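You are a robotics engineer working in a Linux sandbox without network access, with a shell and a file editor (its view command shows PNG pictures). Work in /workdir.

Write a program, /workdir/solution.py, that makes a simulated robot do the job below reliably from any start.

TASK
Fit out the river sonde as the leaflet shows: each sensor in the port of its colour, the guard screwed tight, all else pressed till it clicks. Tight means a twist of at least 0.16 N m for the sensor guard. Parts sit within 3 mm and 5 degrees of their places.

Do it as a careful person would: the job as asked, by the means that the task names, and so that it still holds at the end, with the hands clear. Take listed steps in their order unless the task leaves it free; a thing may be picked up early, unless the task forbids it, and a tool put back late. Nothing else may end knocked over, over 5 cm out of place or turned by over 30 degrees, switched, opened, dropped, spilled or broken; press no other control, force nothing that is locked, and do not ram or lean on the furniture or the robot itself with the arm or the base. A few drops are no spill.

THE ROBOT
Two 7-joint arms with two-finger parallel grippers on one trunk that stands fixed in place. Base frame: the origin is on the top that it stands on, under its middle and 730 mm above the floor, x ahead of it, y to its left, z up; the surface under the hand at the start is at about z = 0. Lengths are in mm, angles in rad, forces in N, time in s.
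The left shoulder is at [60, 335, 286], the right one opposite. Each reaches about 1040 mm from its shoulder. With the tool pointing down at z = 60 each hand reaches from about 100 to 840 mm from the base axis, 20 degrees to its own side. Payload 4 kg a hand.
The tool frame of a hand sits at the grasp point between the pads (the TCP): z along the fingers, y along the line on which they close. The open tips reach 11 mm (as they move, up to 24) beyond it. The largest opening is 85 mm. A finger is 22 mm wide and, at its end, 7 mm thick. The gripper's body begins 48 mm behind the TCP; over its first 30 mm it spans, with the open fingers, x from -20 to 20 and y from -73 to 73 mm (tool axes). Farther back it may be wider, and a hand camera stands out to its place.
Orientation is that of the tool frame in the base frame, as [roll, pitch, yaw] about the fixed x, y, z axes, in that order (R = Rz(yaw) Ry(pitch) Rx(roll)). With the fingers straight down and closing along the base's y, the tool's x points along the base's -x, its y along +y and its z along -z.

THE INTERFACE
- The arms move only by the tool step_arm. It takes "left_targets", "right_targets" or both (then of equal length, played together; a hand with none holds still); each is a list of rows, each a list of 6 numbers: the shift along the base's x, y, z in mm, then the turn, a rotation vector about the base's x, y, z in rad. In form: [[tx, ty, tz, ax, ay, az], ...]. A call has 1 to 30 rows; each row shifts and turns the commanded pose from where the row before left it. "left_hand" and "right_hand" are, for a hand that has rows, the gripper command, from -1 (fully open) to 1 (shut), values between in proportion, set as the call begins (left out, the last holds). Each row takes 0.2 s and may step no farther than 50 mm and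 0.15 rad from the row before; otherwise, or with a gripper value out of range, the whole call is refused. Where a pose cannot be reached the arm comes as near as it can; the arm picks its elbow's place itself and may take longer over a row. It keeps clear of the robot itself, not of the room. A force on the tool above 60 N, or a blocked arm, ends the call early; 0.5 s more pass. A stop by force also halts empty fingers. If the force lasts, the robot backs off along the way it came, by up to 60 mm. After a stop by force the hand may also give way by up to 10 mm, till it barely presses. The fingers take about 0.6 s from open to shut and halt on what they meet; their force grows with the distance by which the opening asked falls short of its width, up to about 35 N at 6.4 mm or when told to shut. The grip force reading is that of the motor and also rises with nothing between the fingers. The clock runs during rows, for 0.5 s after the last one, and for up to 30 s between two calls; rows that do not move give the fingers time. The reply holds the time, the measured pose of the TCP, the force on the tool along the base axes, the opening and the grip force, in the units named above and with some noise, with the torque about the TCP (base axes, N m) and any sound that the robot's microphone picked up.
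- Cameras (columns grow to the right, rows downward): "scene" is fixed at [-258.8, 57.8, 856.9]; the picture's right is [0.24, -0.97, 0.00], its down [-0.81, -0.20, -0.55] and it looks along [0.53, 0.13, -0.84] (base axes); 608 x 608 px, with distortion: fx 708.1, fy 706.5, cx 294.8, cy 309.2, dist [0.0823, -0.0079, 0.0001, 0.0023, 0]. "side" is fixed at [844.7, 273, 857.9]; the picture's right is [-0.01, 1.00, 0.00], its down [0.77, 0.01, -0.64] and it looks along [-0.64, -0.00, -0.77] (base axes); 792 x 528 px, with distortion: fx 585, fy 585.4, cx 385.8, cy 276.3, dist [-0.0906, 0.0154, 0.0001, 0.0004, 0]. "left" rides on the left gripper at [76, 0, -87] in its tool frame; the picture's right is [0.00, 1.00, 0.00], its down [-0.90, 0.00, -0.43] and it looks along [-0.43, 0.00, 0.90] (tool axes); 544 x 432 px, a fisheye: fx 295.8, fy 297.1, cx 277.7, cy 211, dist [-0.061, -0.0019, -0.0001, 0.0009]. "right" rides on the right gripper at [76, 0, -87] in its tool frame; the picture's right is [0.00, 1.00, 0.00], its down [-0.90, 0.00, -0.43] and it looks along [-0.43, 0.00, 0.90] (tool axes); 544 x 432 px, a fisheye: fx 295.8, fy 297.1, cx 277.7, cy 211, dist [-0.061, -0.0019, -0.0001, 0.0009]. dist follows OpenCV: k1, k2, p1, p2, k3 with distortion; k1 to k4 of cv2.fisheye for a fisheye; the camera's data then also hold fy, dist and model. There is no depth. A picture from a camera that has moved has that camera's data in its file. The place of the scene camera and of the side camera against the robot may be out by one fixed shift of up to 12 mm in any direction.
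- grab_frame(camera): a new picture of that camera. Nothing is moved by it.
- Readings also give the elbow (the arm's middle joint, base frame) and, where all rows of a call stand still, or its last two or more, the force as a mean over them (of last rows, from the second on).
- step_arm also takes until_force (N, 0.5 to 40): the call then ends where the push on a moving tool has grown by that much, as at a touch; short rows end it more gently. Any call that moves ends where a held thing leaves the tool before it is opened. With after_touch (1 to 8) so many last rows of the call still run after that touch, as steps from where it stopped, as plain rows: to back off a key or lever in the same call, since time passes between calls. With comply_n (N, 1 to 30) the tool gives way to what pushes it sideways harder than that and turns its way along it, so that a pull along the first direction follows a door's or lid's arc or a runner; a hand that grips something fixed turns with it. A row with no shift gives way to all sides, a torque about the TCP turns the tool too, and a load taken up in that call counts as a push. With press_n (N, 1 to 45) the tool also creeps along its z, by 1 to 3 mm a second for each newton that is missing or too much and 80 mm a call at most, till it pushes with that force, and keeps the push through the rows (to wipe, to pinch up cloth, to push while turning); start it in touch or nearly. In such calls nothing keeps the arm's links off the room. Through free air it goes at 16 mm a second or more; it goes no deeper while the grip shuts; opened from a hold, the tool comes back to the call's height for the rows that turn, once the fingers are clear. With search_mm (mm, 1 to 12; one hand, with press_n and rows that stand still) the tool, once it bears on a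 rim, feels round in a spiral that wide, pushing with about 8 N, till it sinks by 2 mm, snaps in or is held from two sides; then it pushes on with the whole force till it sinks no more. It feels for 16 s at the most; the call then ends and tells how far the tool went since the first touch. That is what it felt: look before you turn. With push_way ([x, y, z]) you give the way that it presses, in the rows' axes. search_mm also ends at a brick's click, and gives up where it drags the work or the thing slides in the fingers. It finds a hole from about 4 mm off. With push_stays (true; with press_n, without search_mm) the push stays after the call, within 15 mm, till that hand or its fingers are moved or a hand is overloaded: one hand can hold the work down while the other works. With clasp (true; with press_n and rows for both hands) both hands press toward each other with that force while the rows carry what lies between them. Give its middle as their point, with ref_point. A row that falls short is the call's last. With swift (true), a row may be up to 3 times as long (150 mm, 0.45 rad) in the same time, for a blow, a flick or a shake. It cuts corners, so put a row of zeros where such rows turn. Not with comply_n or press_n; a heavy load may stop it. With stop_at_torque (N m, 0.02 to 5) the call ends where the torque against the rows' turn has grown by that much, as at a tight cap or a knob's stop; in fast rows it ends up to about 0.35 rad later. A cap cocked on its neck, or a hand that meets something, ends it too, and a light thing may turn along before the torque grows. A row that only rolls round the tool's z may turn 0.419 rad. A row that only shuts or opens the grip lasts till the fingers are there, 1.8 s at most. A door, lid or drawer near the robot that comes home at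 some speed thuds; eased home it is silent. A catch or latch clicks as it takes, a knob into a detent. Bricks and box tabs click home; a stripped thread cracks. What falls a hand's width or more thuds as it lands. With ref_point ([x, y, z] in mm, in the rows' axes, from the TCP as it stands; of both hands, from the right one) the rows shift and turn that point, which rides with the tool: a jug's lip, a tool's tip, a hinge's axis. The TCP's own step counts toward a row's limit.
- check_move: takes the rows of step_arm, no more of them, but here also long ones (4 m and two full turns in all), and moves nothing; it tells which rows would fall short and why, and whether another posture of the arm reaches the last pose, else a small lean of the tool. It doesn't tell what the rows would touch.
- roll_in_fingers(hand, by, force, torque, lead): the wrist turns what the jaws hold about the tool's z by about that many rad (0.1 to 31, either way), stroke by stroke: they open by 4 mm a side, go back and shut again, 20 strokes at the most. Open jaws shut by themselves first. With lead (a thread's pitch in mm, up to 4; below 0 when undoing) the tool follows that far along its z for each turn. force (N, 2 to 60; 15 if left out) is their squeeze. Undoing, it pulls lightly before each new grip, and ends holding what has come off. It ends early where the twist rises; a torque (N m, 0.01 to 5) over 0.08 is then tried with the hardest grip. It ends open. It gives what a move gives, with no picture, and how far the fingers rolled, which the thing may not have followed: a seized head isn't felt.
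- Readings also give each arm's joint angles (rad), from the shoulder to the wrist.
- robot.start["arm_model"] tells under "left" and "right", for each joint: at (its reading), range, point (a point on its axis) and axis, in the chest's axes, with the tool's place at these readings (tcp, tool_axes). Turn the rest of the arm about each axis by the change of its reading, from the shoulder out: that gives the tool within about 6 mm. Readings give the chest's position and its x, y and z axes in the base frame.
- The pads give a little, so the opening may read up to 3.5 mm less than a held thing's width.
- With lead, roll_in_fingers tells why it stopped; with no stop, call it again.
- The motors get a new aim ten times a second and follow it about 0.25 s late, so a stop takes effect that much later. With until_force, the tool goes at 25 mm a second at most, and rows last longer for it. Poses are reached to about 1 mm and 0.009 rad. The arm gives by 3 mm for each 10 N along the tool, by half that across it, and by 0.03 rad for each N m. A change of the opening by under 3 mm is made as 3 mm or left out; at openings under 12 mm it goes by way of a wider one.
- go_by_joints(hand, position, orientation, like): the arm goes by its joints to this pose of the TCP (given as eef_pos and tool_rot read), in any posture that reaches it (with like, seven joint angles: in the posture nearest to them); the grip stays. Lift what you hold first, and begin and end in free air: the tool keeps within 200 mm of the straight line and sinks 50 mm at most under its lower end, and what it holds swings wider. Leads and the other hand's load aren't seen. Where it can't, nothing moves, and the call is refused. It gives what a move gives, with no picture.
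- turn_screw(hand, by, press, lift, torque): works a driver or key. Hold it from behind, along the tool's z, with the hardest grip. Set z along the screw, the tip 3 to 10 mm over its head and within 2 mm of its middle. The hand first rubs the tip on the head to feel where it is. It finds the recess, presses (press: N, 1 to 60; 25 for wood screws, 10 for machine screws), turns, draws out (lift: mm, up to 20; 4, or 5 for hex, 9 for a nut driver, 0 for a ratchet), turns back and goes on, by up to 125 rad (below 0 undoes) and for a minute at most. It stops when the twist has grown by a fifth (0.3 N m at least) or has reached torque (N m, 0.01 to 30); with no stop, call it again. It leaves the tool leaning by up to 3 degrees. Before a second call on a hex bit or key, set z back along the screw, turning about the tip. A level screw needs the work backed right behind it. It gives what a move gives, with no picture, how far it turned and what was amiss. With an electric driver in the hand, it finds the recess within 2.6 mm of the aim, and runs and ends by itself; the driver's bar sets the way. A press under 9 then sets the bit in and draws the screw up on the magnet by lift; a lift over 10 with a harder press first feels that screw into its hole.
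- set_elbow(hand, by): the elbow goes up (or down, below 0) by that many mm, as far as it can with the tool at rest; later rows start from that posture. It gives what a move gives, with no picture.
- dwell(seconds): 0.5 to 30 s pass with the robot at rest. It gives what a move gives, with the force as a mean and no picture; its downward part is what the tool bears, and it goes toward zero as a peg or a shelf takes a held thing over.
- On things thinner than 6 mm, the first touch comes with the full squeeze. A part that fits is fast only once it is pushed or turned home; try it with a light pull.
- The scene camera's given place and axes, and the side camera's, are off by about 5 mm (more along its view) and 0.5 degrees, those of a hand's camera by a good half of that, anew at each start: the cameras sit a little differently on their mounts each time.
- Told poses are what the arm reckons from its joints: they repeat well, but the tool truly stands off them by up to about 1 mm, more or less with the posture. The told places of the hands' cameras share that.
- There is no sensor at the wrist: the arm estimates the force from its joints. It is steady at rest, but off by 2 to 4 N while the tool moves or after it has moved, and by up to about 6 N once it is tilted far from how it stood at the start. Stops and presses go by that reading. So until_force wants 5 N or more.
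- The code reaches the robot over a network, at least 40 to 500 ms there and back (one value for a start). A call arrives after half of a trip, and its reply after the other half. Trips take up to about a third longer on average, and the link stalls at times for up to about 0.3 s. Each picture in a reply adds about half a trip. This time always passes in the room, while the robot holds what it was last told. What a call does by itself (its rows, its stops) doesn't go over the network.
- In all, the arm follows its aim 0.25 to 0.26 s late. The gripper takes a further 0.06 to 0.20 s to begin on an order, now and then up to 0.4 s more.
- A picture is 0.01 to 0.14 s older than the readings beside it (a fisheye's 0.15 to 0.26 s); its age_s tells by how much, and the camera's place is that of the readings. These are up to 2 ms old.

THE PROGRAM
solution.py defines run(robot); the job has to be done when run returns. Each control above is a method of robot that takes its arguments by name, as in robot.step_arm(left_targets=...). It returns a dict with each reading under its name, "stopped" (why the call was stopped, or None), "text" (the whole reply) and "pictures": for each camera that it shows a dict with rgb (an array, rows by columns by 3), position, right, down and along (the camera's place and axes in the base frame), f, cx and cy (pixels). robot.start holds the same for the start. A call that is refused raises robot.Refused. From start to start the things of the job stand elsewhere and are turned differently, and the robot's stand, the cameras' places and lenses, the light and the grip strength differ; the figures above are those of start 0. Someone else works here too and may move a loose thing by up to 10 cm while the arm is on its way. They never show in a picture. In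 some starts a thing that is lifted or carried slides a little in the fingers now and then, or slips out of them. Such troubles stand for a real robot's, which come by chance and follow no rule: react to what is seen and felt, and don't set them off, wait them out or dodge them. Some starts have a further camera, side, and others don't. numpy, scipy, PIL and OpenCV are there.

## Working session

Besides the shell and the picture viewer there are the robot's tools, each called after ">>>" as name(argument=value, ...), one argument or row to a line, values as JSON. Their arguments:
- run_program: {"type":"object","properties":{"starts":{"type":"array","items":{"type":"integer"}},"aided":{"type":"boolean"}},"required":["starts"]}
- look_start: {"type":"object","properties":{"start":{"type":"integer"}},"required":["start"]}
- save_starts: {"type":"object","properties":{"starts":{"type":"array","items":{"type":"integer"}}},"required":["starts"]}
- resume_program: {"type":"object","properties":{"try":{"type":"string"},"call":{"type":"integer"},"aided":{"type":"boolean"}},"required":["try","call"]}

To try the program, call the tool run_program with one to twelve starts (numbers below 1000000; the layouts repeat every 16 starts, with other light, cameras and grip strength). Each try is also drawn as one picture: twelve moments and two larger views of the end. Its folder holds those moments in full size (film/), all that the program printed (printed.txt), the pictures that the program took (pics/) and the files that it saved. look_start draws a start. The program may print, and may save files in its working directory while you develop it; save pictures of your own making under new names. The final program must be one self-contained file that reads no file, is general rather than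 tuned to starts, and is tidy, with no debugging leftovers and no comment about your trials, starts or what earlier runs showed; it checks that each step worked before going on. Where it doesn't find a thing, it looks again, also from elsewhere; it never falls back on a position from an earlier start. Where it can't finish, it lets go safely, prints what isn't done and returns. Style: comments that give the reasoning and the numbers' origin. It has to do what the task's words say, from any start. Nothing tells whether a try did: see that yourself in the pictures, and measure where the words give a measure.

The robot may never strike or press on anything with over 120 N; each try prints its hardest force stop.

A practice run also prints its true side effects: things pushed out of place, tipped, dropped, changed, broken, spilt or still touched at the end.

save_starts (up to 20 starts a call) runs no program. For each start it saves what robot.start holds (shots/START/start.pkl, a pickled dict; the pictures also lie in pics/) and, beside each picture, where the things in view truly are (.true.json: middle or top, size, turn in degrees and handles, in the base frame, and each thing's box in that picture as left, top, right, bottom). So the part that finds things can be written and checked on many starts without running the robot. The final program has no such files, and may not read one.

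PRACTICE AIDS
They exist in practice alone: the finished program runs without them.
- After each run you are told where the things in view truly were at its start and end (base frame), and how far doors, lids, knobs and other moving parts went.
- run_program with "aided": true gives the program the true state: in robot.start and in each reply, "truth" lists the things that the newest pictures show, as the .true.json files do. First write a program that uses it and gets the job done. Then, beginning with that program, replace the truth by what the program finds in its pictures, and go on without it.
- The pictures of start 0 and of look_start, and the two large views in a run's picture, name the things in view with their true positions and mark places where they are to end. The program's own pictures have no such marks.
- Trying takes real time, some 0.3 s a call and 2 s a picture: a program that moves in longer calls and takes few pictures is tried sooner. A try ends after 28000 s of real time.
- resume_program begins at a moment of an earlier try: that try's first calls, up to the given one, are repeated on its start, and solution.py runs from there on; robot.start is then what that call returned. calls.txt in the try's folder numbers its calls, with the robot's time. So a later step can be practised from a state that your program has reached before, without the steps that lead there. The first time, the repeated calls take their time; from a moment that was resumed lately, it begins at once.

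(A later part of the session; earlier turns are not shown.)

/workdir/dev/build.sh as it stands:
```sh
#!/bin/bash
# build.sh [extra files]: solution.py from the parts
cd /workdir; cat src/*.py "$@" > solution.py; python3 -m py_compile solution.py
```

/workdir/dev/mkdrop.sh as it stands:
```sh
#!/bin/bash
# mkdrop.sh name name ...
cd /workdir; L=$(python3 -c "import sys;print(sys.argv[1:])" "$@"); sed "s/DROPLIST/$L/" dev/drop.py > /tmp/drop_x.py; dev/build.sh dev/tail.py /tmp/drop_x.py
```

```bash
cd /workdir && sed -n 431,840p src/50_job.py
```

```text
                        for p, R in tools])
            if onward and (name == "guard" or upright(poses[0])) and np.isfinite(extra).any():
                _, options, against = self.ways_on(arm, name, grip.hold)
                extra += (arm.rate(options, ignore=(name,))[0] + against).min()
            ways += [(k, grip, [raised(tool, HOVER), tool, raised(tool, part.lift)], extra[k])
                     for k, tool in enumerate(tools) if np.isfinite(extra[k])]
        costs = arm.rate([way[2] for way in ways], ignore=(name,))[0] if ways else []
        return [(cost + way[3], *way) for cost, way in zip(costs, ways) if np.isfinite(cost)]

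    def approach(self, name):
        """Picks an arm and a grip and goes over the part. Returns the grip, the turn of a round
        part, and whether it can go onward from there or has to be set aside first."""
        pose, arms = self.loose[name], [self.giver.other] if self.giver else self.arms
        turns = spin(np.arange(0, 1 if name == "wiper" and upright(pose) else 360, 15)[:, None] * DEG * UP)
        for onward in (True,) if self.giver else (True, False):
            plans = [(arm, self.takings(arm, name, [(pose[0], pose[1] @ turn) for turn in turns], onward)) for arm in arms]
            for arm, ways in sorted((plan for plan in plans if plan[1]),
                                    key=lambda plan: min(way[0] for way in plan[1]) + 0.4 * (plan[0] is not self.arm)):
                _, indices, grips, options, extra = zip(*ways)
                try:
                    self.use(arm)
                    k = arm.go_to_best(options, np.array(extra), opening=85, ignore=(name,), other_q=arm.other.q)
                    return grips[k], turns[indices[k]], onward
                except Trouble:
                    pass
        raise Trouble("neither arm can take the %s" % label(name))

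    def grasp(self, name):
        """Shuts a hand on a part; says whether it can go onward in that grip."""
        for _ in range(4):
            grip, turn, onward = self.approach(name)
            arm, planned, views = self.arm, self.loose[name], [self.arm.look()]
            self.misses.append(raised(arm.pose, -HOVER))      # until the grip has worked
            pose = self.sight(name, views[0])
            # The plan leaves each joint at least 3 degrees.
            if angle_between(planned[1], pose[1]) < 3 * DEG and np.linalg.norm(pose[0] - planned[0]) < 15:
                break
            self.misses.pop()
        tool = tool_for((pose[0], pose[1] @ turn), grip.hold)
        # Someone may move it until the last moment, and a closer look is a better one.
        arm.move(*raised(tool, 55 if name == "guard" else 38), opening=grip.wide)
        views.append(arm.look())
        share, pose = self.refit(name, views[1], pose, 2, (4, 3, 2))
        print("close", name, arm.side, round(share, 2), onward, round(grip.dislike, 2), grip.width)
        if share < LEAST_SHARE or name == "guard" and not upright(pose) and right_way_round(views, pose) is not pose:
            raise Trouble("the %s is not as it seemed" % label(name))
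        pose = pose[0], pose[1] @ turn
        tool = tool_for(pose, grip.hold)
        arm.settle(at_height(tool[0], arm.pose[0][2]), tool[1])
        if not arm.reach(arm.aim[0] + tool[0] - arm.pose[0]):
            raise Trouble("the fingers met something on their way to the %s" % label(name))
        arm.settle(*tool)
        hold = in_hand(arm.pose, pose)
        self.source, self.grip = pose, grip._replace(hold=hold if grip.width == SENSOR_LEN else squared(hold))
        arm.grip(0)
        if not self.holding():
            raise Trouble("the fingers missed the %s" % label(name))
        self.carry(name, self.grip.hold)
        self.astray.add(name)
        del self.loose[name], self.room.things[name], self.in_vain[:]
        return onward

    def lift(self, name):
        self.arm.move(self.arm.aim[0] + PARTS[name].lift * UP, mm=15)
        self.check_hold(name)
        self.misses.clear()

    def hand_over(self, name):
        """Holds a rod upright in mid-air, where the other hand takes it as it would from the holder."""
        giver, taker, kept = self.arm, self.arm.other, (self.grip, self.hold, self.source)
        side = np.sign(taker.chain.shoulder[1])
        tools = [tool_for((np.array([x, y, z]), spin(UP * angle * DEG)), self.hold)
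                 for x in (270, 350, 430) for y in (-90, 0, 90) for z in (210, 300) for angle in range(0, 360, 20)]
        # The giver should point at the taker, so that it stays out of its way; chance varies a second try.
        giver.go_to_best([[tool, backed(tool, 90)] for tool in tools],
                         [1 - side * R[1, 2] + p[2] / 200 for p, R in tools] + self.random.uniform(0, 0.6, len(tools)))
        self.check_hold(name)
        base, axes = in_room(giver.pose, self.hold)
        self.note(name, (base + taker.sonde[0] - giver.sonde[0], axes))
        self.giver = giver
        try:
            self.grasp(name)
        except Trouble:
            del self.loose[name], self.room.things[name]
            self.arm, (self.grip, self.hold, self.source) = giver, kept
            taker.grip(max(taker.opening, PARTS[name].wide))
            taker.move(*raised(taker.aim, 0 if taker.parked else HOVER))
            taker.park()
            raise
        finally:
            self.giver = None
        self.source = slot(self.holder, self.slots.index(name)), self.source[1]
        giver.grip(kept[0].wide)
        giver.load = OPEN_FINGERS
        giver.move(*backed(giver.aim, 90))
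        giver.park()
        self.check_hold(name)

    def carry(self, name, hold):
        """Notes a hold, and the balls that cover the part in it."""
        part, self.hold = PARTS[name], hold
        inset = min(0.8 * part.radius, part.length / 2)
        along = np.linspace(inset, part.length - inset, int(part.length / part.radius) + 1)[:, None]
        self.arm.load = np.c_[along_part(hold, along), np.full(len(along), part.radius + 4)]

    def holding(self):
        """The pads give by up to 3.5 mm, and they reach 3 mm into the guard's windows."""
        return -7 < self.arm.opening - self.grip.width < 3

    def check_hold(self, name):
        if not self.holding():
            raise Trouble("the %s slipped out of the fingers" % label(name))

    def measure_hold(self, name, knocked):
        """Sees how the part now sits. One camera hardly tells a slide from a tilt, but
        left to itself a part only slides downward; a knock on its end tilts it too."""
        view = self.arm.look()
        self.check_hold(name)
        pose, (tcp, tool) = in_room(view.tool, self.grip.hold), view.tool
        axes = np.array([np.cross(tool[:, 1], pose[1][:, 2]), tool[:, 1], pose[1][:, 2]]).T
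        pads = tcp + PARTS[name].pads * tool[:, 2]
        pivot = pads + (pose[0] - pads) @ axes[:, 0] * axes[:, 0]
        if name == "guard":
            # It was lifted lying, so down was across it, and a pad may sit in a window.
            spread, reaches = [3, 1.5, 3, EXACT, 5 * DEG, EXACT], (16, 8, 4, 2)
        else:
            spread, reaches = [0.3, 0.4, 3, EXACT, (5 if knocked else 1) * DEG, 0.3 if name == "wiper" else EXACT], (5, 3, 2)
        fits = []
        for slide in (0, -4, 4, -8, 8):
            guess = pose[0] + slide * axes[:, 2], pose[1]
            if name == "wiper":
                guess = guess[0], pose[1] @ spin(UP * brush_turn(view, guess))
            share, found, x = fit_part(name, [view], guess, pivot, axes, spread, reaches, held=True)
            fits.append((share - 0.01 * abs(slide + x[2]), found, x + [0, 0, slide, 0, 0, 0]))
        share, found, x = max(fits, key=lambda f: f[0])
        print("hold", name, round(share, 2), x[:3].round(1), (x[3:] / DEG).round(1))
        if share > 0.25:
            hold = in_hand(view.tool, found)
            self.carry(name, hold if name == "guard" else squared(hold))
        elif name == "guard":
            raise Trouble("the guard has shifted in the fingers")

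    # ---- Setting it down --------------------------------------------------

    def set_down(self, name, poses, against=0.0, then=lambda tool: []):
        """Lowers the held part into the handiest of these poses, from which the tool can go on as `then` says."""
        arm, lift, tools = self.arm, PARTS[name].lift, [tool_for(pose, self.hold) for pose in poses]
        k = arm.go_to_best([[raised(tool, lift), tool] + then(tool) for tool in tools], against)
        arm.settle(*raised(tools[k], lift))
        arm.reach(arm.aim[0] + tools[k][0] - arm.pose[0])
        self.note(name, poses[k])
        return poses[k]

    def let_go(self, opening):
        self.arm.grip(opening)
        self.hold, self.arm.load = None, OPEN_FINGERS

    def leave(self, opening):
        self.let_go(opening)
        self.arm.move(*backed(self.arm.aim, 70))

    def bare_spots(self):
        """Places near the sonde where the bench was seen to be plain for 45 mm all round
        and nothing tall is near, and what speaks against each."""
        area = Area(self.views, self.sonde[0][:2], 300, 48, cell=3)
        plain = area.layer(lambda rgb: 1 - np.linalg.norm(grain(rgb), axis=-1), 0.0)
        plain = cv2.erode(cv2.GaussianBlur(plain, (0, 0), 1), cv2.getStructuringElement(cv2.MORPH_ELLIPSE, (31, 31)))
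        spots, plain = area.points[16::16, 16::16].reshape(-1, 3), plain[16::16, 16::16].ravel()
        gap = self.room.distance(spots, ("bench",))
        # An arm is handiest some 420 mm from its shoulder's column.
        reach = np.linalg.norm((spots - self.arm.chain.shoulder)[:, :2], axis=1)
        cost = (4 * np.clip(0.7 - plain, 0, None) + np.clip(110 - gap, 0, None) / 30 + np.abs(reach - 420) / 200
                + np.linalg.norm(spots - self.sonde[0], axis=1) / 300 + 5 * (spots[:, 0] < 150) + 10 * (gap < 55))
        best = np.argsort(cost)[:30]
        print("spots", spots[best[:4], :2].round().tolist(), plain[best[::5]].round(2), cost[best[::5]].round(1))
        return spots[best], cost[best]

    def set_aside(self, name):
        """Moves the held part to a bare spot, and leaves it so that it can then be taken and put on."""
        spots, costs = self.bare_spots()
        angles = np.arange(0, 360, 30) * DEG
        against = np.repeat(costs, len(angles))
        if name == "sinker" and not upright(self.source):
            return self.turn_over(spots, angles, against)
        poses = [at_rest(name, spot, level(angle) + UP) for spot in spots for angle in angles]
        if name == "sinker":
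            poses = [(base, axes @ spin(UP * angle)) for (base, axes), angle in zip(poses, itertools.cycle(angles))]
        onward = np.full(len(poses), 10.0)
        for arm in self.arms:
            for cost, k, *_ in self.takings(arm, name, poses, onward=True):
                onward[k] = min(onward[k], cost)
        self.set_down(name, poses, against + onward)
        self.leave(self.grip.wide)

    def turn_over(self, spots, angles, against):
        """Tumbles the sinker upright by way of its rim. Before each quarter turn the
        fingers open just enough to swing back round it, so it can't roll away."""
        def swing(tool):
            return tumbling(tool[0] + TUMBLE_AT * tool[1][:, 2], bearing(tool[1][:, 1]) - np.pi / 2, SINKER_H / 2,
                            TUMBLE_LEANS[[2, 0, 3, 6]])

        poses = [end_for_end((spot, spin(UP * angle)), SINKER_H) for spot in spots for angle in angles]
        arm, middle = self.arm, self.set_down("sinker", poses, against, swing)[0]
        heading = bearing(arm.pose[1][:, 1]) - np.pi / 2
        lean = np.arcsin(arm.pose[1][:, 2] @ level(heading))
        del self.loose["sinker"]
        for start, end in ((SINKER_H / 2, SINKER_R), (SINKER_R, SINKER_H / 2)):
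            self.let_go(2 * SINKER_R + 8)
            arm.glide(tumbling(middle, heading, start + 0.5, np.linspace(lean, TUMBLE_LEANS[0], 7)))
            arm.settle(*tumbling(middle, heading, start + 0.5, TUMBLE_LEANS[:1])[0])
            arm.grip(0)
            self.check_hold("sinker")
            # Its edge swings round at 32 mm from its middle.
            arm.glide(tumbling(middle, heading, 40, TUMBLE_LEANS))
            lean = TUMBLE_LEANS[-1]
            arm.reach(arm.aim[0] + tumbling(middle, heading, end + 0.5, [lean])[0][0] - arm.pose[0])
        self.note("sinker", at_rest("sinker", middle, UP))
        self.leave(85)

    # ---- Putting it on ----------------------------------------------------

    def base_z(self):
        return in_room(self.arm.pose, self.hold)[0][2]

    def down_to(self, z):
        """The aim that brings the part's base straight down to this height."""
        return self.arm.aim[0] + (z - self.base_z()) * UP

    def tap(self, name, angle, offset):
        """Lowers the part gently onto its place, `offset` aside, and says whether it went in."""
        arm, part = self.arm, PARTS[name]
        base, axes = self.seat(arm, name, angle)
        side = arm.pose[1][:, 1]
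        base = base + offset[0] * np.cross(side, UP) + offset[1] * side
        # A part that misses is stopped on the rim, this far over its seat.
        rim = SPIGOT_H if name == "sinker" else FACE_Z - part.seat
        arm.settle(*tool_for((at_height(base, part.above), axes), self.hold))
        if arm.reach(self.down_to(part.seat + rim + 7)):
            arm.settle(*tool_for((at_height(base, part.seat + rim + 7), axes), self.hold))
            arm.creep(self.down_to(part.seat - 12), 5.5, 1)
        print("touch", name, round(self.base_z() - part.seat, 1), offset, arm.clicked)
        self.check_hold(name)
        return arm.clicked or self.base_z() < part.seat + 0.55 * rim

    def put_on(self, name):
        arm, part = self.arm, PARTS[name]
        angles, options, against = self.ways_on(arm, name, self.hold)
        angle = angles[arm.go_to_best(options, np.minimum(against, 5))]
        arm.clicked = False
        for k, offset in enumerate(TAPS):
            self.measure_hold(name, knocked=k > 0)
            if self.tap(name, angle, offset):
                break
            arm.move(self.down_to(part.above), mm=15)
        else:
            raise Trouble("the %s does not go in" % label(name))
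        self.placed.append(name)
        # The weakest grip passes on about 25 N; a stiffer catch is pressed from above.
        if name != "guard" and not arm.clicked:
            arm.creep(self.down_to(part.seat - 8), 20, 1)
            print("push", name, round(self.base_z() - part.seat, 1), arm.clicked)
        self.note(name, self.seat(arm, name, angle))
        self.leave(part.release)

    def press(self, name):
        """Presses a part that stands in its place with the shut fingertips."""
        top = PARTS[name].seat + PARTS[name].length + FINGERTIPS
        arm = self.over(name, top + 8, 0)
        arm.creep(arm.aim[0] - 30 * UP, 36, 1)
        proud = arm.pose[0][2] - top
        print("press", name, round(proud, 1), arm.clicked)
        arm.move(*raised(arm.aim, 60))
        # No catch takes over 30 N, so one that is silent now and lets the part sit flush had clicked before.
        if not arm.clicked and abs(proud) > 0.9:
            raise Trouble("the %s does not click" % label(name))

    def over(self, name, z, opening):
        """Brings a hand straight down over a part on the sonde, to this height."""
        for arm in (self.arm, self.arm.other):
            tools = [(at_height(port(arm.sonde, name), z), tool_axes(heading * DEG)) for heading in range(0, 360, 15)]
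            options = [[raised(tool, 70), tool] for tool in tools]
            cost, postures = arm.rate(options, ignore=(name,))
            if np.isfinite(cost.min()):
                break
        self.use(arm)
        # The wrist may have to roll both ways, so its last joint should be near its middle.
        tool = tools[arm.go_to_best(options, np.abs(postures[:, 6]) / 2, opening=opening, ignore=(name,))]
        if not arm.reach(arm.aim[0] + tool[0] - arm.pose[0]):
            raise Trouble("the fingers met the %s too soon" % label(name))
        arm.settle(*tool)
        return arm

    def guard_height(self):
        """Where the guard's foot is on the sonde, from its outline."""
        pose = at_height(self.arm.sonde[0], (GUARD_REST_Z + GUARD_HOME_Z) / 2), np.eye(3)
        share, pose, _ = fit_part("guard", [self.arm.look()], pose, pose[0], np.eye(3),
                                  [0.3, 0.3, 6, EXACT, EXACT, EXACT], (8, 4, 2))
        print("guard", round(share, 2), pose[0].round(1))
        return pose[0][2] if share > 0.25 else np.inf

    def screw(self):
        """Takes the guard by its top band from above and screws it down."""
        arm = self.over("guard", GUARD_REST_Z + GUARD_LEN - 1, 85)
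        # One call rolls some two and a half turns, and the thread has three.
        for _ in range(3):
            reply = arm.call("roll_in_fingers", hand=arm.side, by=31, torque=0.25, lead=THREAD_PITCH)
            arm.aim = arm.pose
            print("roll", reply["stopped"])
            if reply["stopped"]:
                break
        else:
            raise Trouble("the guard turns without coming tight")
        # A last twist, well over the 0.16 N m asked, makes sure. The open hand first gets room for it.
        if arm.chain.high[6] - arm.chain.signs[6] * arm.q[6] < 0.6:
            arm.step([[0, 0, 0, 0, 0, 0.1]] * 6, opening=85)
        arm.grip(0)
        reply = arm.step([[0, 0, 0, 0, 0, -0.02]] * 25, stop_at_torque=0.5)
        print("tight", reply["stopped"], reply[arm.side + "_ft_torque"])
        arm.grip(85)
        arm.move(*raised(arm.aim, 75))
        if not reply["stopped"] or self.guard_height() > GUARD_HOME_Z + 3:
            raise Trouble("the guard does not come tight on the sonde's shoulder")

    # ---- The whole ----------------------------------------------------------

    def back_off(self, name):
        """After a trouble: straight up into free air, and whatever is still held goes back."""
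        arm = self.arm
        if name in self.loose:
            self.in_vain.append(along_part(self.loose.pop(name), PARTS[name].length / 2))
        if self.hold is not None and not self.holding():
            base = in_room(arm.pose, self.hold)[0]
            self.hold, arm.load, self.last_seen[name] = None, OPEN_FINGERS, at_height(base, 0)
            # Over a hole the wiper may well have dropped straight in, and it shows little from afar there.
            for hole in (self.source, self.seat(arm, name, 0.0)):
                if name == "wiper" and upright(hole) and np.linalg.norm((base - hole[0])[:2]) < 10:
                    self.note(name, hole)
        if self.hold is None:
            arm.grip(max(arm.opening, PARTS[name].release))
        arm.move(at_height(arm.pose[0], max(arm.pose[0][2], 290)), mm=15)
        if self.hold is not None:
            turns = spin(np.arange(0, 360 if upright(self.source) else 1, 30)[:, None] * DEG * UP)
            self.set_down(name, [(self.source[0], self.source[1] @ turn) for turn in turns])
            self.leave(self.grip.wide)

    def advance(self, name):
        """Takes a part as far as one grip can, and says whether it is then fitted."""
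        if name not in self.placed and name not in self.loose:
            self.seek(name)
        if name not in self.placed:
            onward = self.grasp(name)
            self.lift(name)
            if not onward:
                self.set_aside(name)
                return False
            if name != "guard" and not upright(self.source):
                self.hand_over(name)
            self.put_on(name)
        if name == "guard":
            self.screw()
        elif not self.arm.clicked:
            self.press(name)
        self.arm.clicked = self.arm.other.clicked = False
        return True

    def attempt(self, name):
        troubled = False
        for _ in range(ROUNDS):
            try:
                if troubled:
                    self.back_off(name)
                troubled = False
                if self.advance(name):
                    return self.done.append(name)
            except Trouble as trouble:
                print("Trouble:", trouble)
                troubled = True
        self.give_up(name)
        raise Trouble("the %s could not be fitted" % label(name))

    def give_up(self, name):
        """Leaves the hand empty and clear. A part that can't go back is lowered onto what is beneath it."""
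        try:
            self.back_off(name)
        except Trouble:
            if self.hold is not None:
                self.arm.creep(self.down_to(0))
                self.let_go(self.grip.wide)
                self.arm.move(*raised(self.arm.aim, 100))

    def work(self):
        views = self.first_look()
        for arm in self.arms[::-1]:
            views += self.measure_sonde(arm)
        self.take_stock(views)
        for name in PARTS:
            self.attempt(name)
        self.arm.move(*raised(self.arm.aim, 60))


def run(robot):
    job = Job(robot)
    try:
        job.work()
    except Trouble as trouble:
        print("Stopped:", trouble)
    left = [label(name) for name in PARTS if name not in job.done]
    print("Not fitted: " + ", ".join(left) if left else "The sonde is fitted out.")
```

```bash
cd /workdir && cat dev/tail.py dev/drop.py dev/logs.py dev/summ.py; cat dev/kin.py
```

```text
# ---- development only: records every call, and keeps the chatter in a file ----
import pickle as _pk, traceback as _tb, builtins as _bi
_notes=[]
def print(*a):
    _notes.append(' '.join(str(x) for x in a))
    if str(a[0])[:1].isupper(): _bi.print(*a)
class _Rec:
    def __init__(s, r): s._r=r; s.start=r.start; s.Refused=r.Refused; s.log=[('start',{},r.start)]
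    def __getattr__(s, n):
        f=getattr(s._r,n)
        def g(**k):
            try: rep=f(**k)
            except s._r.Refused as e:
                s.log.append((n,k,{'refused':str(e)})); raise
            s.log.append((n,k,rep)); _notes.append(len(s.log)-1); return rep
        return g
_run=run
def run(robot):
    r=_Rec(robot)
    try: _run(r)
    except Exception: _bi.print(_tb.format_exc()[-900:])
    finally:
        _pk.dump(r.log,open('log.pkl','wb'))
        i=0
        with open('notes.txt','w') as f:
            for n in _notes:
                if isinstance(n,int): i=n
                else: f.write('%d %s\n'%(i,n))

# ---- development only: drops parts once each, somewhere on their way ----
_DROP=DROPLIST
_N={'optical sensor':'yellow','turbidity sensor':'red','pH sensor':'blue','conductivity sensor':'green','sensor wiper':'wiper','sensor guard':'guard','steel sinker':'sinker'}
_put=Job.put_on;_ff=Job.find_fallen
def _put_on(self,name):
    if not hasattr(self,'_g'):
        self._g=np.random.default_rng(int(abs(sum(self.arm.robot.start['left_eef_pos']))*1000+self.views[0].f[0]*100));self._left=list(_DROP)
    if name in self._left:
        self._left.remove(name);arm=self.arm;st=arm.step
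        def cut(rows,opening=None,**k):
            n=int(self._g.integers(0,max(len(rows)-1,1))); del arm.step
            if n: st(rows[:n])
            st(rows[n:n+3],opening=PARTS[name].wide); st(STILL*6)
            print("drop",name,n,len(rows),arm.pose[0].round())
            raise Trouble("dropped "+name)
        arm.step=cut
    try: _put(self,name)
    finally: self.arm.__dict__.pop('step',None)
def _find(self,name,*a):
    _ff(self,name,*a)
    T=[t for t in self.arm.readings.get('truth',[]) if _N.get(t['name'])==name]
    print('truth',name,[(t['centre'],t['yaw'],t['tilt']) for t in T])
Job.put_on=_put_on;Job.find_fallen=_find
import pickle,glob,numpy as np,cv2
def load(run): return pickle.load(open(f'/workdir/runs/{run}/log.pkl','rb'))
def pics(log):
    "(index, camera, picture, reply with the last readings)"
    out=[];rd={}
    for i,(n,k,r) in enumerate(log):
        rd.update({a:b for a,b in r.items() if a!='pictures'})
        if n=='grab_frame': out.append((i,k['camera'],r['pictures'][k['camera']],dict(rd)))
    return out
def sheet(ims,cols,path,scale=1):
    h=max(i.shape[0] for i in ims);w=max(i.shape[1] for i in ims)
    ims=[np.pad(i,((0,h-i.shape[0]),(0,w-i.shape[1]),(0,0))) for i in ims]
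    while len(ims)%cols: ims.append(ims[0]*0)
    im=np.vstack([np.hstack(ims[k:k+cols]) for k in range(0,len(ims),cols)])
    if scale!=1: im=cv2.resize(im,None,fx=scale,fy=scale,interpolation=cv2.INTER_AREA if scale<1 else cv2.INTER_CUBIC)
    cv2.imwrite(path,im[...,::-1])
def survey(n): return load(glob.glob(f'/workdir/runs/01[12]_start{n}')[0].split('/')[-1])
def show(log,a=0,b=None,name=None):
    for i,(n,k,r) in list(enumerate(log))[a:b]:
        if n in('check_move','start'): continue
        s=k.get('hand') or k.get('camera') or ('left' if 'left_targets' in k else 'right')
        if n=='grab_frame': print(i,'look',s); continue
        o={a:(round(v,2) if isinstance(v,float) else v) for a,v in k.items() if 'targets' not in a and a not in('hand','like','position','orientation')}
        t=k.get(s+'_targets'); d=(len(t),np.sum(t,0).round(1)[:3].tolist()) if t else n
        tr=[(x['centre'],x['yaw'],x['tilt']) for x in r.get('truth',[]) if name and name in x['name'] and 'holder' not in x['name']]
        print(i,s[0],d,o or '','->',r.get('refused') or (r.get('t'),r[s+'_eef_pos'],'F',r[s+'_wrist_force'],'w',r[s+'_opening']),r.get('heard') or '',(r.get('stopped') or '')[:70],tr or '')
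import json,glob,pickle,sys
import numpy as np
for s in range(16):
    st=pickle.load(open(f'shots/{s}/start.pkl','rb'))
    print('== start',s,list(st['pictures']),st['left_eef_pos'],st['right_eef_pos'],st['chest position'],st['left_tool_rot'],st['right_tool_rot'], st['pictures']['scene']['position'], st['pictures']['scene']['rgb'].shape,st['pictures']['right']['rgb'].shape,st['pictures']['right']['f'])
    T={}
    for f in glob.glob(f'shots/{s}/pics/*.true.json'):
        for t in json.load(open(f))['things']: T[t['name']]=t
    for n in sorted(T):
        t=T[n]; print('   ',n,t['centre'],t['size'],t['yaw'],t['tilt'],t['foot_top_z'],{k:v for k,v in t.items() if k not in('name','centre','size','yaw','tilt','foot_top_z','box')} or '')
"""The whole job on a kinematic stand-in, perception stubbed: do the routes exist?"""
import sys,pickle,time,types,numpy as np
sys.path[:0]=['/workdir','/workdir/dev']
import solution as S
from fake import Fake
np.set_printoptions(precision=2,suppress=True,linewidth=170)
LAY=pickle.load(open('/workdir/dev/layouts.pkl','rb'))
for n in (0,8,10):
    b,R=LAY[n]['guard'];LAY[n]['guard']=(b+122*R[:,2],R@np.diag([1.,-1,-1]))
def foot(L):
    "capsules (a,b,r) of the things"
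    m=L['sonde'][0];f,i=L['leaflet'];y=np.cross(S.UP,i);g,R=L['guard']
    return dict(sonde=[(m-20*S.level(L['sonde'][1]+np.pi/2),m+20*S.level(L['sonde'][1]+np.pi/2),60)],leaflet=[(f+d*i-190*y,f+d*i+190*y,25) for d in(22,60,100,140)],
      holder=[(S.slot(L['holder'],0),S.slot(L['holder'],4),26)],guard=[(g+20*R[:,2],g+102*R[:,2],33)],sinker=[(L['sinker'][0],L['sinker'][0],29)],
      trunk=[(np.array([0,0,0.]),np.array([0,0,0.]),65)],cols=[(np.array([60,s,0.]),np.array([60,s,0.]),75) for s in(335,-335)])
def free(L,name,gap=12):
    F=foot(L);P=np.vstack([np.linspace(a,b,20) for a,b,r in F[name]])[:,:2];r0=F[name][0][2]
    m,an=L['sonde'];d=(P-m[:2])@S.level(an)[:2]
    return d.min()>-210 and all((S.to_segment(P,a[:2],b[:2])-r-r0).min()>gap for k in F if k!=name for a,b,r in F[k])
def layout(n):
    L=dict(LAY[n%16])
    if n<16: return L
    g=np.random.default_rng(n)
    for name in g.permutation(['holder','guard','sinker'])[:1 if n<1000 else 3]:
        for _ in range(200):
            M=dict(L);d=g.uniform(30,100)*S.level(g.uniform(0,6.3))
            if name=='holder': M[name]=(L[name][0]+d,L[name][1]+g.uniform(-.3,.3))
            elif name=='sinker': M[name]=(L[name][0]+d,L[name][1])
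            else:
                b,R=L[name];R2=S.spin(S.UP*g.uniform(-3.1,3.1)*(n>=1000))@R;M[name]=(b+61*R[:,2]+d-61*R2[:,2],R2)
            if free(M,name): L=M;break
    return L
import warnings;warnings.simplefilter('ignore')
class V:
    def hide_ball(s,*a): pass
    def __init__(s,p,arm): s.arm=arm;s.tool=arm.pose;s.place=S.in_room(s.tool,arm.camera)[0]
import os
FALL=os.environ.get('FALL','')
_Area=S.Area
class Ar(_Area):
    def layer(s,f,z): return np.ones(s.points.shape[:2],np.float32)
def fallen(job,name,g):
    m=job.sonde[0];P=S.PARTS[name]
    while True:
        c=m+g.normal(0,110,3)+[-20,0,0];an=g.uniform(0,6.3)
        if name=='sinker': pose=S.at_rest(name,c,-S.UP)
        else: pose=S.at_rest(name,c,S.level(an))
        if name!='sinker' and g.random()<float(os.environ.get('WALL',.35)):
            b=job.room.things[g.choice(['holder','plate'])];k=int(g.integers(2)) if b.top<20 else 1;sg=g.choice([-1,1])
            off=np.zeros(3);off[k]=sg*(b.half[k]+P.radius+g.uniform(0,6));off[1-k]=g.uniform(-1,1)*b.half[1-k]
            pose=S.at_rest(name,b.middle+S.spin(S.UP*b.angle)@off,S.level(b.angle+(k==0)*np.pi/2+g.choice([0,np.pi])))
        pts=np.linspace(pose[0],S.along_part(pose,P.length),20)
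        if name in('guard',): pts=pts[4:-4]
        cols=min(np.linalg.norm(pts[:,:2]-[60,s],axis=1).min() for s in(335,-335))
        if job.room.distance(pts,(name,'bench')).min()>=P.radius-.01 and cols>60+P.radius and pts[:,0].min()>20: return pose
def play(n,verbose=False):
    L=layout(n%16 if FALL else n);F=Fake(S,n%16);msgs=[];g=np.random.default_rng(n)
    S.print=lambda *a:(print(*a) if verbose else 0,msgs.append(' '.join(map(str,a))) if str(a[0])[0].isupper() else None)
    S.View=V;S.Area=Ar;S.Job.masked=lambda s,v:v
    S.search_sonde=lambda a:(1,L['sonde']);S.search_leaflet=lambda a,b:(1,L['leaflet']);S.search_holder=lambda a,b:(1,L['holder'])
    S.sort_sensors=lambda a,h:['green','red','blue','yellow']
    S.search_guard=lambda a:(1,L['guard']);S.search_sinker=lambda a:(1,L['sinker']);S.right_way_round=lambda v,p:p
    def cal(arm,v,s): arm.sonde=L['sonde'];return 1
    S.calibrate=cal
    if not hasattr(S.Arm,'_cr'): S.Arm._cr=S.Arm.creep;S.Job._att=S.Job.attempt;S.Job._note=S.Job.note;S.Job._fetch=S.Job.grasp
    true={}
    def note(s,name,pose): true[name]=pose;s._note(name,pose)
    S.Job.note=note
    S.Job.find_fallen=lambda s,name,*a:s.note(name,true[name])
    def sight(s,name,*a):
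        p=s.loose[name]
        if name=='wiper' and S.upright(p) and name in s.astray and not hasattr(s,'spun'): s.spun=1;s.note(name,(p[0],S.spin(S.UP*g.uniform(0,6.3))))
        return s.loose[name]
    S.Job.sight=sight
    S.fit_part=lambda name,views,pose,*a,**k:(1,pose,np.zeros(6))
    S.brush_turn=lambda *a:0
    S.Job.holding=lambda s:True
    def cr(s,p,force=8,mm=5):
        if job.hold is not None and force!=8:
            z=job.base_z()+p[2]-s.aim[0][2];seat=S.PARTS[job.cur].seat
            s.move(job.down_to(max(z,seat)));s.clicked=force>15 and job.cur!='sinker';return z<seat
        s.clicked|=force>30;return s._cr(p,force,mm)
    S.Arm.creep=cr
    def fetch(s,name):
        d=s._fetch(name);arms.append(s.arm.side[0]+('' if d else 'E' if s.grip.width==80 else 'A'));return d
    S.Job.grasp=fetch
    def att(s,name,*a):
        s.cur=name;arms.append(' '+name[:2]+':')
        if FALL and (FALL=='all' or name in FALL):
            s.astray.add(name);p=fallen(s,name,g);s.note(name,p)
            try: s._att(name)
            except S.Trouble:
                arms.append('FAIL'+str((S.along_part(p,S.PARTS[name].length/2)[:2].round().tolist(),round(S.bearing(p[1][:,2])/S.DEG))));del msgs[-11:]
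                s.hold=None;s.arm.load=S.OPEN_FINGERS;s.placed.append(name);s.note(name,s.seat(s.arm,name,0))
        else: s._att(name)
    S.Job.attempt=att;arms=[]
    S.Job.guard_height=lambda s,*a:68
    job=S.Job(F);t=time.time()
    try: job.work();ok='ok'
    except S.Trouble as e: ok='FAIL '+str(e)
    return job,F,f"{n} {ok} {''.join(arms)} t={F.r['t']:.0f} jumps={F.jumps} cpu={time.time()-t:.0f} {[m[9:] for m in msgs] or ''}"
def one(n): return play(n)[2]
if __name__=='__main__':
    from multiprocessing import Pool
    ns=[]
    for a in sys.argv[1:]: ns+=list(range(*map(int,a.split(':')))) if ':' in a else [int(a)]
    with Pool(2) as p:
        for r in p.imap(one,ns): print(r[:400],flush=True)
```

```bash
cd /workdir && export OMP_NUM_THREADS=1 && dev/build.sh && cd dev && time python3 kin.py 0:16
```

```text
0 ok  ye:r re:l bl:l gr:l wi:r gu:l si:r t=416 jumps=2 cpu=15 
1 ok  ye:r re:r bl:r gr:r wi:r gu:l si:l t=362 jumps=2 cpu=12 
2 ok  ye:r re:r bl:r gr:r wi:r gu:l si:l t=376 jumps=2 cpu=13 
3 ok  ye:r re:r bl:l gr:l wi:l gu:l si:l t=378 jumps=2 cpu=14 
4 ok  ye:r re:r bl:r gr:r wi:r gu:l si:l t=367 jumps=2 cpu=13 
5 ok  ye:r re:r bl:r gr:r wi:r gu:r si:l t=397 jumps=3 cpu=13 
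6 ok  ye:r re:l bl:l gr:l wi:l gu:l si:r t=400 jumps=3 cpu=13 
7 ok  ye:l re:l bl:l gr:l wi:l gu:l si:l t=373 jumps=2 cpu=13 
8 ok  ye:r re:r bl:r gr:r wi:r gu:l si:r t=384 jumps=3 cpu=13 
9 ok  ye:r re:r bl:r gr:r wi:r gu:r si:l t=368 jumps=3 cpu=13 
10 ok  ye:r re:r bl:r gr:l wi:r gu:r si:l t=412 jumps=2 cpu=13 
11 ok  ye:r re:r bl:r gr:r wi:r gu:l si:l t=364 jumps=2 cpu=12 
12 ok  ye:r re:r bl:r gr:r wi:r gu:l si:l t=390 jumps=4 cpu=13 
13 ok  ye:r re:r bl:r gr:r wi:r gu:r si:r t=355 jumps=2 cpu=12 
14 ok  ye:r re:r bl:r gr:r wi:r gu:l si:l t=395 jumps=2 cpu=13 
15 ok  ye:r re:r bl:r gr:r wi:r gu:r si:l t=358 jumps=2 cpu=12 
real	1m44.777s
user	3m25.286s
sys	0m1.347s
```

```bash
cd /workdir && dev/mkdrop.sh red green wiper && cp solution.py dev/versions/024_drop.py
```

```text
(no output)
```

>>> run_program(
  starts=[2,3,6,7,8,9],
  aided=true,
)

```text
start 2: the program ran to its end; ended at 2646 s after 1096 calls; force stops 0; side effects: none; picture: runs/024_start2/film.png
truly, at the start (base frame, mm): pH sensor middle [234.0, 239.0, 47.0], turned -69.0 degrees; conductivity sensor middle [205.0, 314.0, 47.0], turned -69.0 degrees; optical sensor middle [248.0, 202.0, 47.0], turned -69.0 degrees; turbidity sensor middle [219.0, 276.0, 47.0], turned -69.0 degrees; sensor wiper middle [270.0, 168.0, 58.0], turned -69.0 degrees; sensor guard middle [85.0, -130.0, 29.0], turned 178.0 degrees; steel sinker middle [283.0, -187.0, 13.0], turned 151.0 degrees; sonde leaflet middle [485.0, -50.0, 133.0], turned -87.0 degrees; seal packet middle [540.0, 490.0, 20.0], turned -86.0 degrees; sensor holder middle [234.0, 239.0, 19.0], turned -69.0 degrees
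truly, at the end (base frame, mm): pH sensor middle [234.0, 239.0, 47.0], turned -69.0 degrees; conductivity sensor middle [205.0, 314.0, 47.0], turned -69.0 degrees; optical sensor middle [231.0, 19.0, 113.0], turned -121.0 degrees; turbidity sensor middle [246.0, 98.0, 6.0], turned 90.0 degrees; sensor wiper middle [270.0, 168.0, 58.0], turned -69.0 degrees; sensor guard middle [85.0, -130.0, 29.0], turned 178.0 degrees; steel sinker middle [283.0, -187.0, 13.0], turned 151.0 degrees; sonde leaflet middle [485.0, -50.0, 133.0], turned -87.0 degrees; sensor holder middle [234.0, 239.0, 19.0], turned -69.0 degrees
Trouble: dropped red
Trouble: neither arm can take the red sensor
Trouble: neither arm can take the red sensor
Trouble: the red sensor is nowhere to be seen
Trouble: neither arm can take the red sensor
Trouble: neither arm can take the red sensor
Trouble: the red sensor is nowhere to be seen
Trouble: neither arm can take the red sensor
Trouble: neither arm can take the red sensor
Trouble: the red sensor is nowhere to be seen
Trouble: neither arm can take the red sensor
Trouble: neither arm can take the red sensor
Trouble: the red sensor is nowhere to be seen
Trouble: neither arm can take the red sensor
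Trouble: neither arm can take the red sensor
Trouble: the red sensor is nowhere to be seen
Stopped: the red sensor could not be fitted
Not fitted: red sensor, blue sensor, green sensor, wiper, guard, sinker

start 3: the program ran to its end; ended at 796 s after 444 calls; force stops 0; side effects: none; picture: runs/024_start3/film.png
truly, at the start (base frame, mm): pH sensor middle [312.0, 111.0, 47.0], turned -64.0 degrees; conductivity sensor middle [277.0, 183.0, 47.0], turned -64.0 degrees; optical sensor middle [330.0, 75.0, 47.0], turned -64.0 degrees; turbidity sensor middle [295.0, 147.0, 47.0], turned -64.0 degrees; sensor wiper middle [354.0, 43.0, 58.0], turned -64.0 degrees; sensor guard middle [294.0, -291.0, 29.0], turned -119.0 degrees; steel sinker middle [68.0, -160.0, 13.0], turned 168.0 degrees; sonde leaflet middle [498.0, -172.0, 133.0], turned -87.0 degrees; sensor holder middle [312.0, 111.0, 19.0], turned -64.0 degrees; seal packet middle [540.0, 340.0, 20.0], turned -86.0 degrees
truly, at the end (base frame, mm): pH sensor middle [209.0, -109.0, 113.0], turned -30.0 degrees; conductivity sensor middle [209.0, -131.0, 113.0], turned -100.0 degrees; optical sensor middle [231.0, -131.0, 113.0], turned -145.0 degrees; turbidity sensor middle [231.0, -109.0, 113.0], turned 103.0 degrees; sensor wiper middle [279.0, 2.0, 4.0], turned -60.0 degrees; sensor guard middle [294.0, -291.0, 29.0], turned -119.0 degrees; steel sinker middle [68.0, -160.0, 13.0], turned 168.0 degrees; sonde leaflet middle [498.0, -172.0, 133.0], turned -87.0 degrees; sensor holder middle [312.0, 111.0, 19.0], turned -64.0 degrees
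Trouble: dropped red
Trouble: dropped green
Trouble: dropped wiper
e 698, in _update_fun
    self.f = self.fun_wrapped(xp_copy(self.x))
             ~~~~~~~~~~~~~~~~^^^^^^^^^^^^^^^^^
    return np.atleast_1d(self.fun(x))
                         ~~~~~~~~^^^
    return self.f(x, *self.args, **self.kwargs)
           ~~~~~~^^^^^^^^^^^^^^^^^^^^^^^^^^^^^^
  File "solution.py", line 280, in costs
    gap = gaps(x)[sharp]
          ~~~~^^^
  File "solution.py", line 275, in gaps
    return ((model - pixels) * ways).sum(1)
             ~~~~~~^~~~~~~~
ValueError: operands could not be broadcast together with shapes (174,2) (117,2)

start 6: the program ran to its end; ended at 8878 s after 4478 calls; force stops 0; side effects: none; picture: runs/024_start6/film.png
truly, at the start (base frame, mm): pH sensor middle [489.0, 184.0, 47.0], turned -157.0 degrees; conductivity sensor middle [563.0, 215.0, 47.0], turned -157.0 degrees; optical sensor middle [452.0, 168.0, 47.0], turned -157.0 degrees; turbidity sensor middle [526.0, 199.0, 47.0], turned -157.0 degrees; sensor wiper middle [419.0, 145.0, 58.0], turned -157.0 degrees; sensor guard middle [262.0, -18.0, 29.0], turned -148.0 degrees; steel sinker middle [130.0, 156.0, 13.0], turned -123.0 degrees; sonde leaflet middle [436.0, -134.0, 133.0], turned -138.0 degrees; sensor holder middle [489.0, 184.0, 19.0], turned -157.0 degrees
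truly, at the end (base frame, mm): pH sensor middle [283.0, 129.0, 113.0], turned 106.0 degrees; conductivity sensor middle [267.0, 113.0, 113.0], turned 31.0 degrees; optical sensor middle [283.0, 98.0, 113.0], turned -151.0 degrees; turbidity sensor middle [298.0, 113.0, 113.0], turned -178.0 degrees; sensor wiper middle [443.0, 160.0, 41.0], turned -112.0 degrees; sensor guard middle [262.0, -18.0, 29.0], turned -148.0 degrees; steel sinker middle [130.0, 156.0, 13.0], turned -123.0 degrees; sensor holder middle [487.0, 183.0, 19.0], turned -157.0 degrees; sonde leaflet middle [436.0, -134.0, 133.0], turned -138.0 degrees
Trouble: dropped red
Trouble: the part slipped out of the left hand
Trouble: the red sensor is not as it seemed
Trouble: dropped green
Trouble: dropped wiper
Trouble: the wiper is nowhere to be seen
Trouble: neither arm can take the wiper
Trouble: the wiper is nowhere to be seen
Trouble: neither arm can take the wiper
Trouble: the wiper is nowhere to be seen
Trouble: the wiper is nowhere to be seen
Trouble: neither arm can take the wiper
Trouble: neither arm can take the wiper
Trouble: the wiper is nowhere to be seen
Trouble: the wiper is nowhere to be seen
Trouble: the wiper is nowhere to be seen
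Trouble: the wiper is nowhere to be seen
Trouble: the wiper is nowhere to be seen
Trouble: the wiper is nowhere to be seen
Trouble: neither arm can take the wiper
Stopped: the wiper could not be fitted
Not fitted: wiper, guard, sinker

start 7: the program ran to its end; ended at 1077 s after 545 calls; force stops 0; side effects: none; picture: runs/024_start7/film.png
truly, at the start (base frame, mm): pH sensor middle [400.0, 317.0, 47.0], turned -70.0 degrees; conductivity sensor middle [373.0, 392.0, 47.0], turned -70.0 degrees; optical sensor middle [414.0, 280.0, 47.0], turned -70.0 degrees; turbidity sensor middle [386.0, 355.0, 47.0], turned -70.0 degrees; sensor wiper middle [436.0, 245.0, 58.0], turned -70.0 degrees; sensor guard middle [445.0, 27.0, 29.0], turned 85.0 degrees; steel sinker middle [379.0, -150.0, 13.0], turned 121.0 degrees; sensor holder middle [400.0, 317.0, 19.0], turned -70.0 degrees; seal packet middle [640.0, 540.0, 20.0], turned -86.0 degrees; sonde leaflet middle [615.0, 41.0, 133.0], turned -88.0 degrees
truly, at the end (base frame, mm): pH sensor middle [309.0, 91.0, 113.0], turned -31.0 degrees; conductivity sensor middle [309.0, 69.0, 113.0], turned 30.0 degrees; optical sensor middle [331.0, 69.0, 113.0], turned -61.0 degrees; turbidity sensor middle [331.0, 91.0, 113.0], turned -90.0 degrees; sensor wiper middle [327.0, 80.0, 124.0], turned -91.0 degrees; sensor guard middle [320.0, 80.0, 129.0], turned -75.0 degrees; steel sinker middle [320.0, 80.0, 195.0], turned -164.0 degrees; sonde leaflet middle [615.0, 41.0, 133.0], turned -88.0 degrees; sensor holder middle [400.0, 321.0, 19.0], turned -69.0 degrees
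Trouble: dropped red
Trouble: dropped green
Trouble: dropped wiper
The sonde is fitted out.

start 8: the program ran to its end; ended at 2305 s after 944 calls; force stops 0; side effects: none; picture: runs/024_start8/film.png
truly, at the start (base frame, mm): pH sensor middle [325.0, 231.0, 47.0], turned -167.0 degrees; conductivity sensor middle [403.0, 249.0, 47.0], turned -167.0 degrees; optical sensor middle [286.0, 222.0, 47.0], turned -167.0 degrees; turbidity sensor middle [364.0, 240.0, 47.0], turned -167.0 degrees; sensor wiper middle [249.0, 205.0, 58.0], turned -167.0 degrees; sensor guard middle [197.0, -21.0, 29.0], turned -89.0 degrees; steel sinker middle [72.0, 148.0, 13.0], turned -16.0 degrees; sonde leaflet middle [444.0, -77.0, 133.0], turned -138.0 degrees; sensor holder middle [325.0, 231.0, 19.0], turned -167.0 degrees
truly, at the end (base frame, mm): pH sensor middle [325.0, 231.0, 47.0], turned -167.0 degrees; conductivity sensor middle [403.0, 249.0, 47.0], turned -167.0 degrees; optical sensor middle [283.0, 98.0, 113.0], turned -164.0 degrees; turbidity sensor middle [279.0, 190.0, 12.0], turned -89.0 degrees; sensor wiper middle [249.0, 205.0, 58.0], turned -167.0 degrees; sensor guard middle [197.0, -21.0, 29.0], turned -89.0 degrees; steel sinker middle [72.0, 148.0, 13.0], turned -16.0 degrees; sensor holder middle [325.0, 231.0, 19.0], turned -167.0 degrees; sonde leaflet middle [444.0, -77.0, 133.0], turned -138.0 degrees
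Trouble: dropped red
Trouble: neither arm can take the red sensor
Trouble: neither arm can take the red sensor
Trouble: neither arm can take the red sensor
Trouble: the red sensor is nowhere to be seen
Trouble: neither arm can take the red sensor
Trouble: neither arm can take the red sensor
Trouble: the red sensor is nowhere to be seen
Trouble: neither arm can take the red sensor
Trouble: neither arm can take the red sensor
Trouble: the red sensor is nowhere to be seen
Trouble: neither arm can take the red sensor
Trouble: neither arm can take the red sensor
Trouble: the red sensor is nowhere to be seen
Trouble: neither arm can take the red sensor
Trouble: neither arm can take the red sensor
Stopped: the red sensor could not be fitted
Not fitted: red sensor, blue sensor, green sensor, wiper, guard, sinker

start 9: the program ran to its end; ended at 1119 s after 465 calls; force stops 0; side effects: none; picture: runs/024_start9/film.png
truly, at the start (base frame, mm): pH sensor middle [130.0, 141.0, 47.0], turned -68.0 degrees; conductivity sensor middle [100.0, 215.0, 47.0], turned -68.0 degrees; optical sensor middle [146.0, 104.0, 47.0], turned -68.0 degrees; turbidity sensor middle [115.0, 178.0, 47.0], turned -68.0 degrees; sensor wiper middle [168.0, 71.0, 58.0], turned -68.0 degrees; sensor guard middle [270.0, 122.0, 29.0], turned -77.0 degrees; steel sinker middle [280.0, -152.0, 13.0], turned -69.0 degrees; sonde leaflet middle [508.0, -10.0, 133.0], turned -95.0 degrees; seal packet middle [540.0, 440.0, 20.0], turned -86.0 degrees; sensor holder middle [130.0, 141.0, 19.0], turned -68.0 degrees
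truly, at the end (base frame, mm): pH sensor middle [130.0, 141.0, 47.0], turned -68.0 degrees; conductivity sensor middle [100.0, 215.0, 47.0], turned -68.0 degrees; optical sensor middle [231.0, -31.0, 113.0], turned -135.0 degrees; turbidity sensor middle [192.0, 128.0, 6.0], turned -123.0 degrees; sensor wiper middle [168.0, 71.0, 58.0], turned -68.0 degrees; sensor guard middle [270.0, 122.0, 29.0], turned -77.0 degrees; steel sinker middle [280.0, -152.0, 13.0], turned -69.0 degrees; sonde leaflet middle [508.0, -10.0, 133.0], turned -95.0 degrees; sensor holder middle [130.0, 141.0, 19.0], turned -68.0 degrees
Trouble: dropped red
Trouble: neither arm can take the red sensor
Trouble: neither arm can take the red sensor
Trouble: the red sensor is nowhere to be seen
Trouble: neither arm can take the red sensor
Trouble: neither arm can take the red sensor
e 698, in _update_fun
    self.f = self.fun_wrapped(xp_copy(self.x))
             ~~~~~~~~~~~~~~~~^^^^^^^^^^^^^^^^^
    return np.atleast_1d(self.fun(x))
                         ~~~~~~~~^^^
    return self.f(x, *self.args, **self.kwargs)
           ~~~~~~^^^^^^^^^^^^^^^^^^^^^^^^^^^^^^
  File "solution.py", line 280, in costs
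    gap = gaps(x)[sharp]
          ~~~~^^^
  File "solution.py", line 275, in gaps
    return ((model - pixels) * ways).sum(1)
             ~~~~~~^~~~~~~~
ValueError: operands could not be broadcast together with shapes (117,2) (150,2)
```

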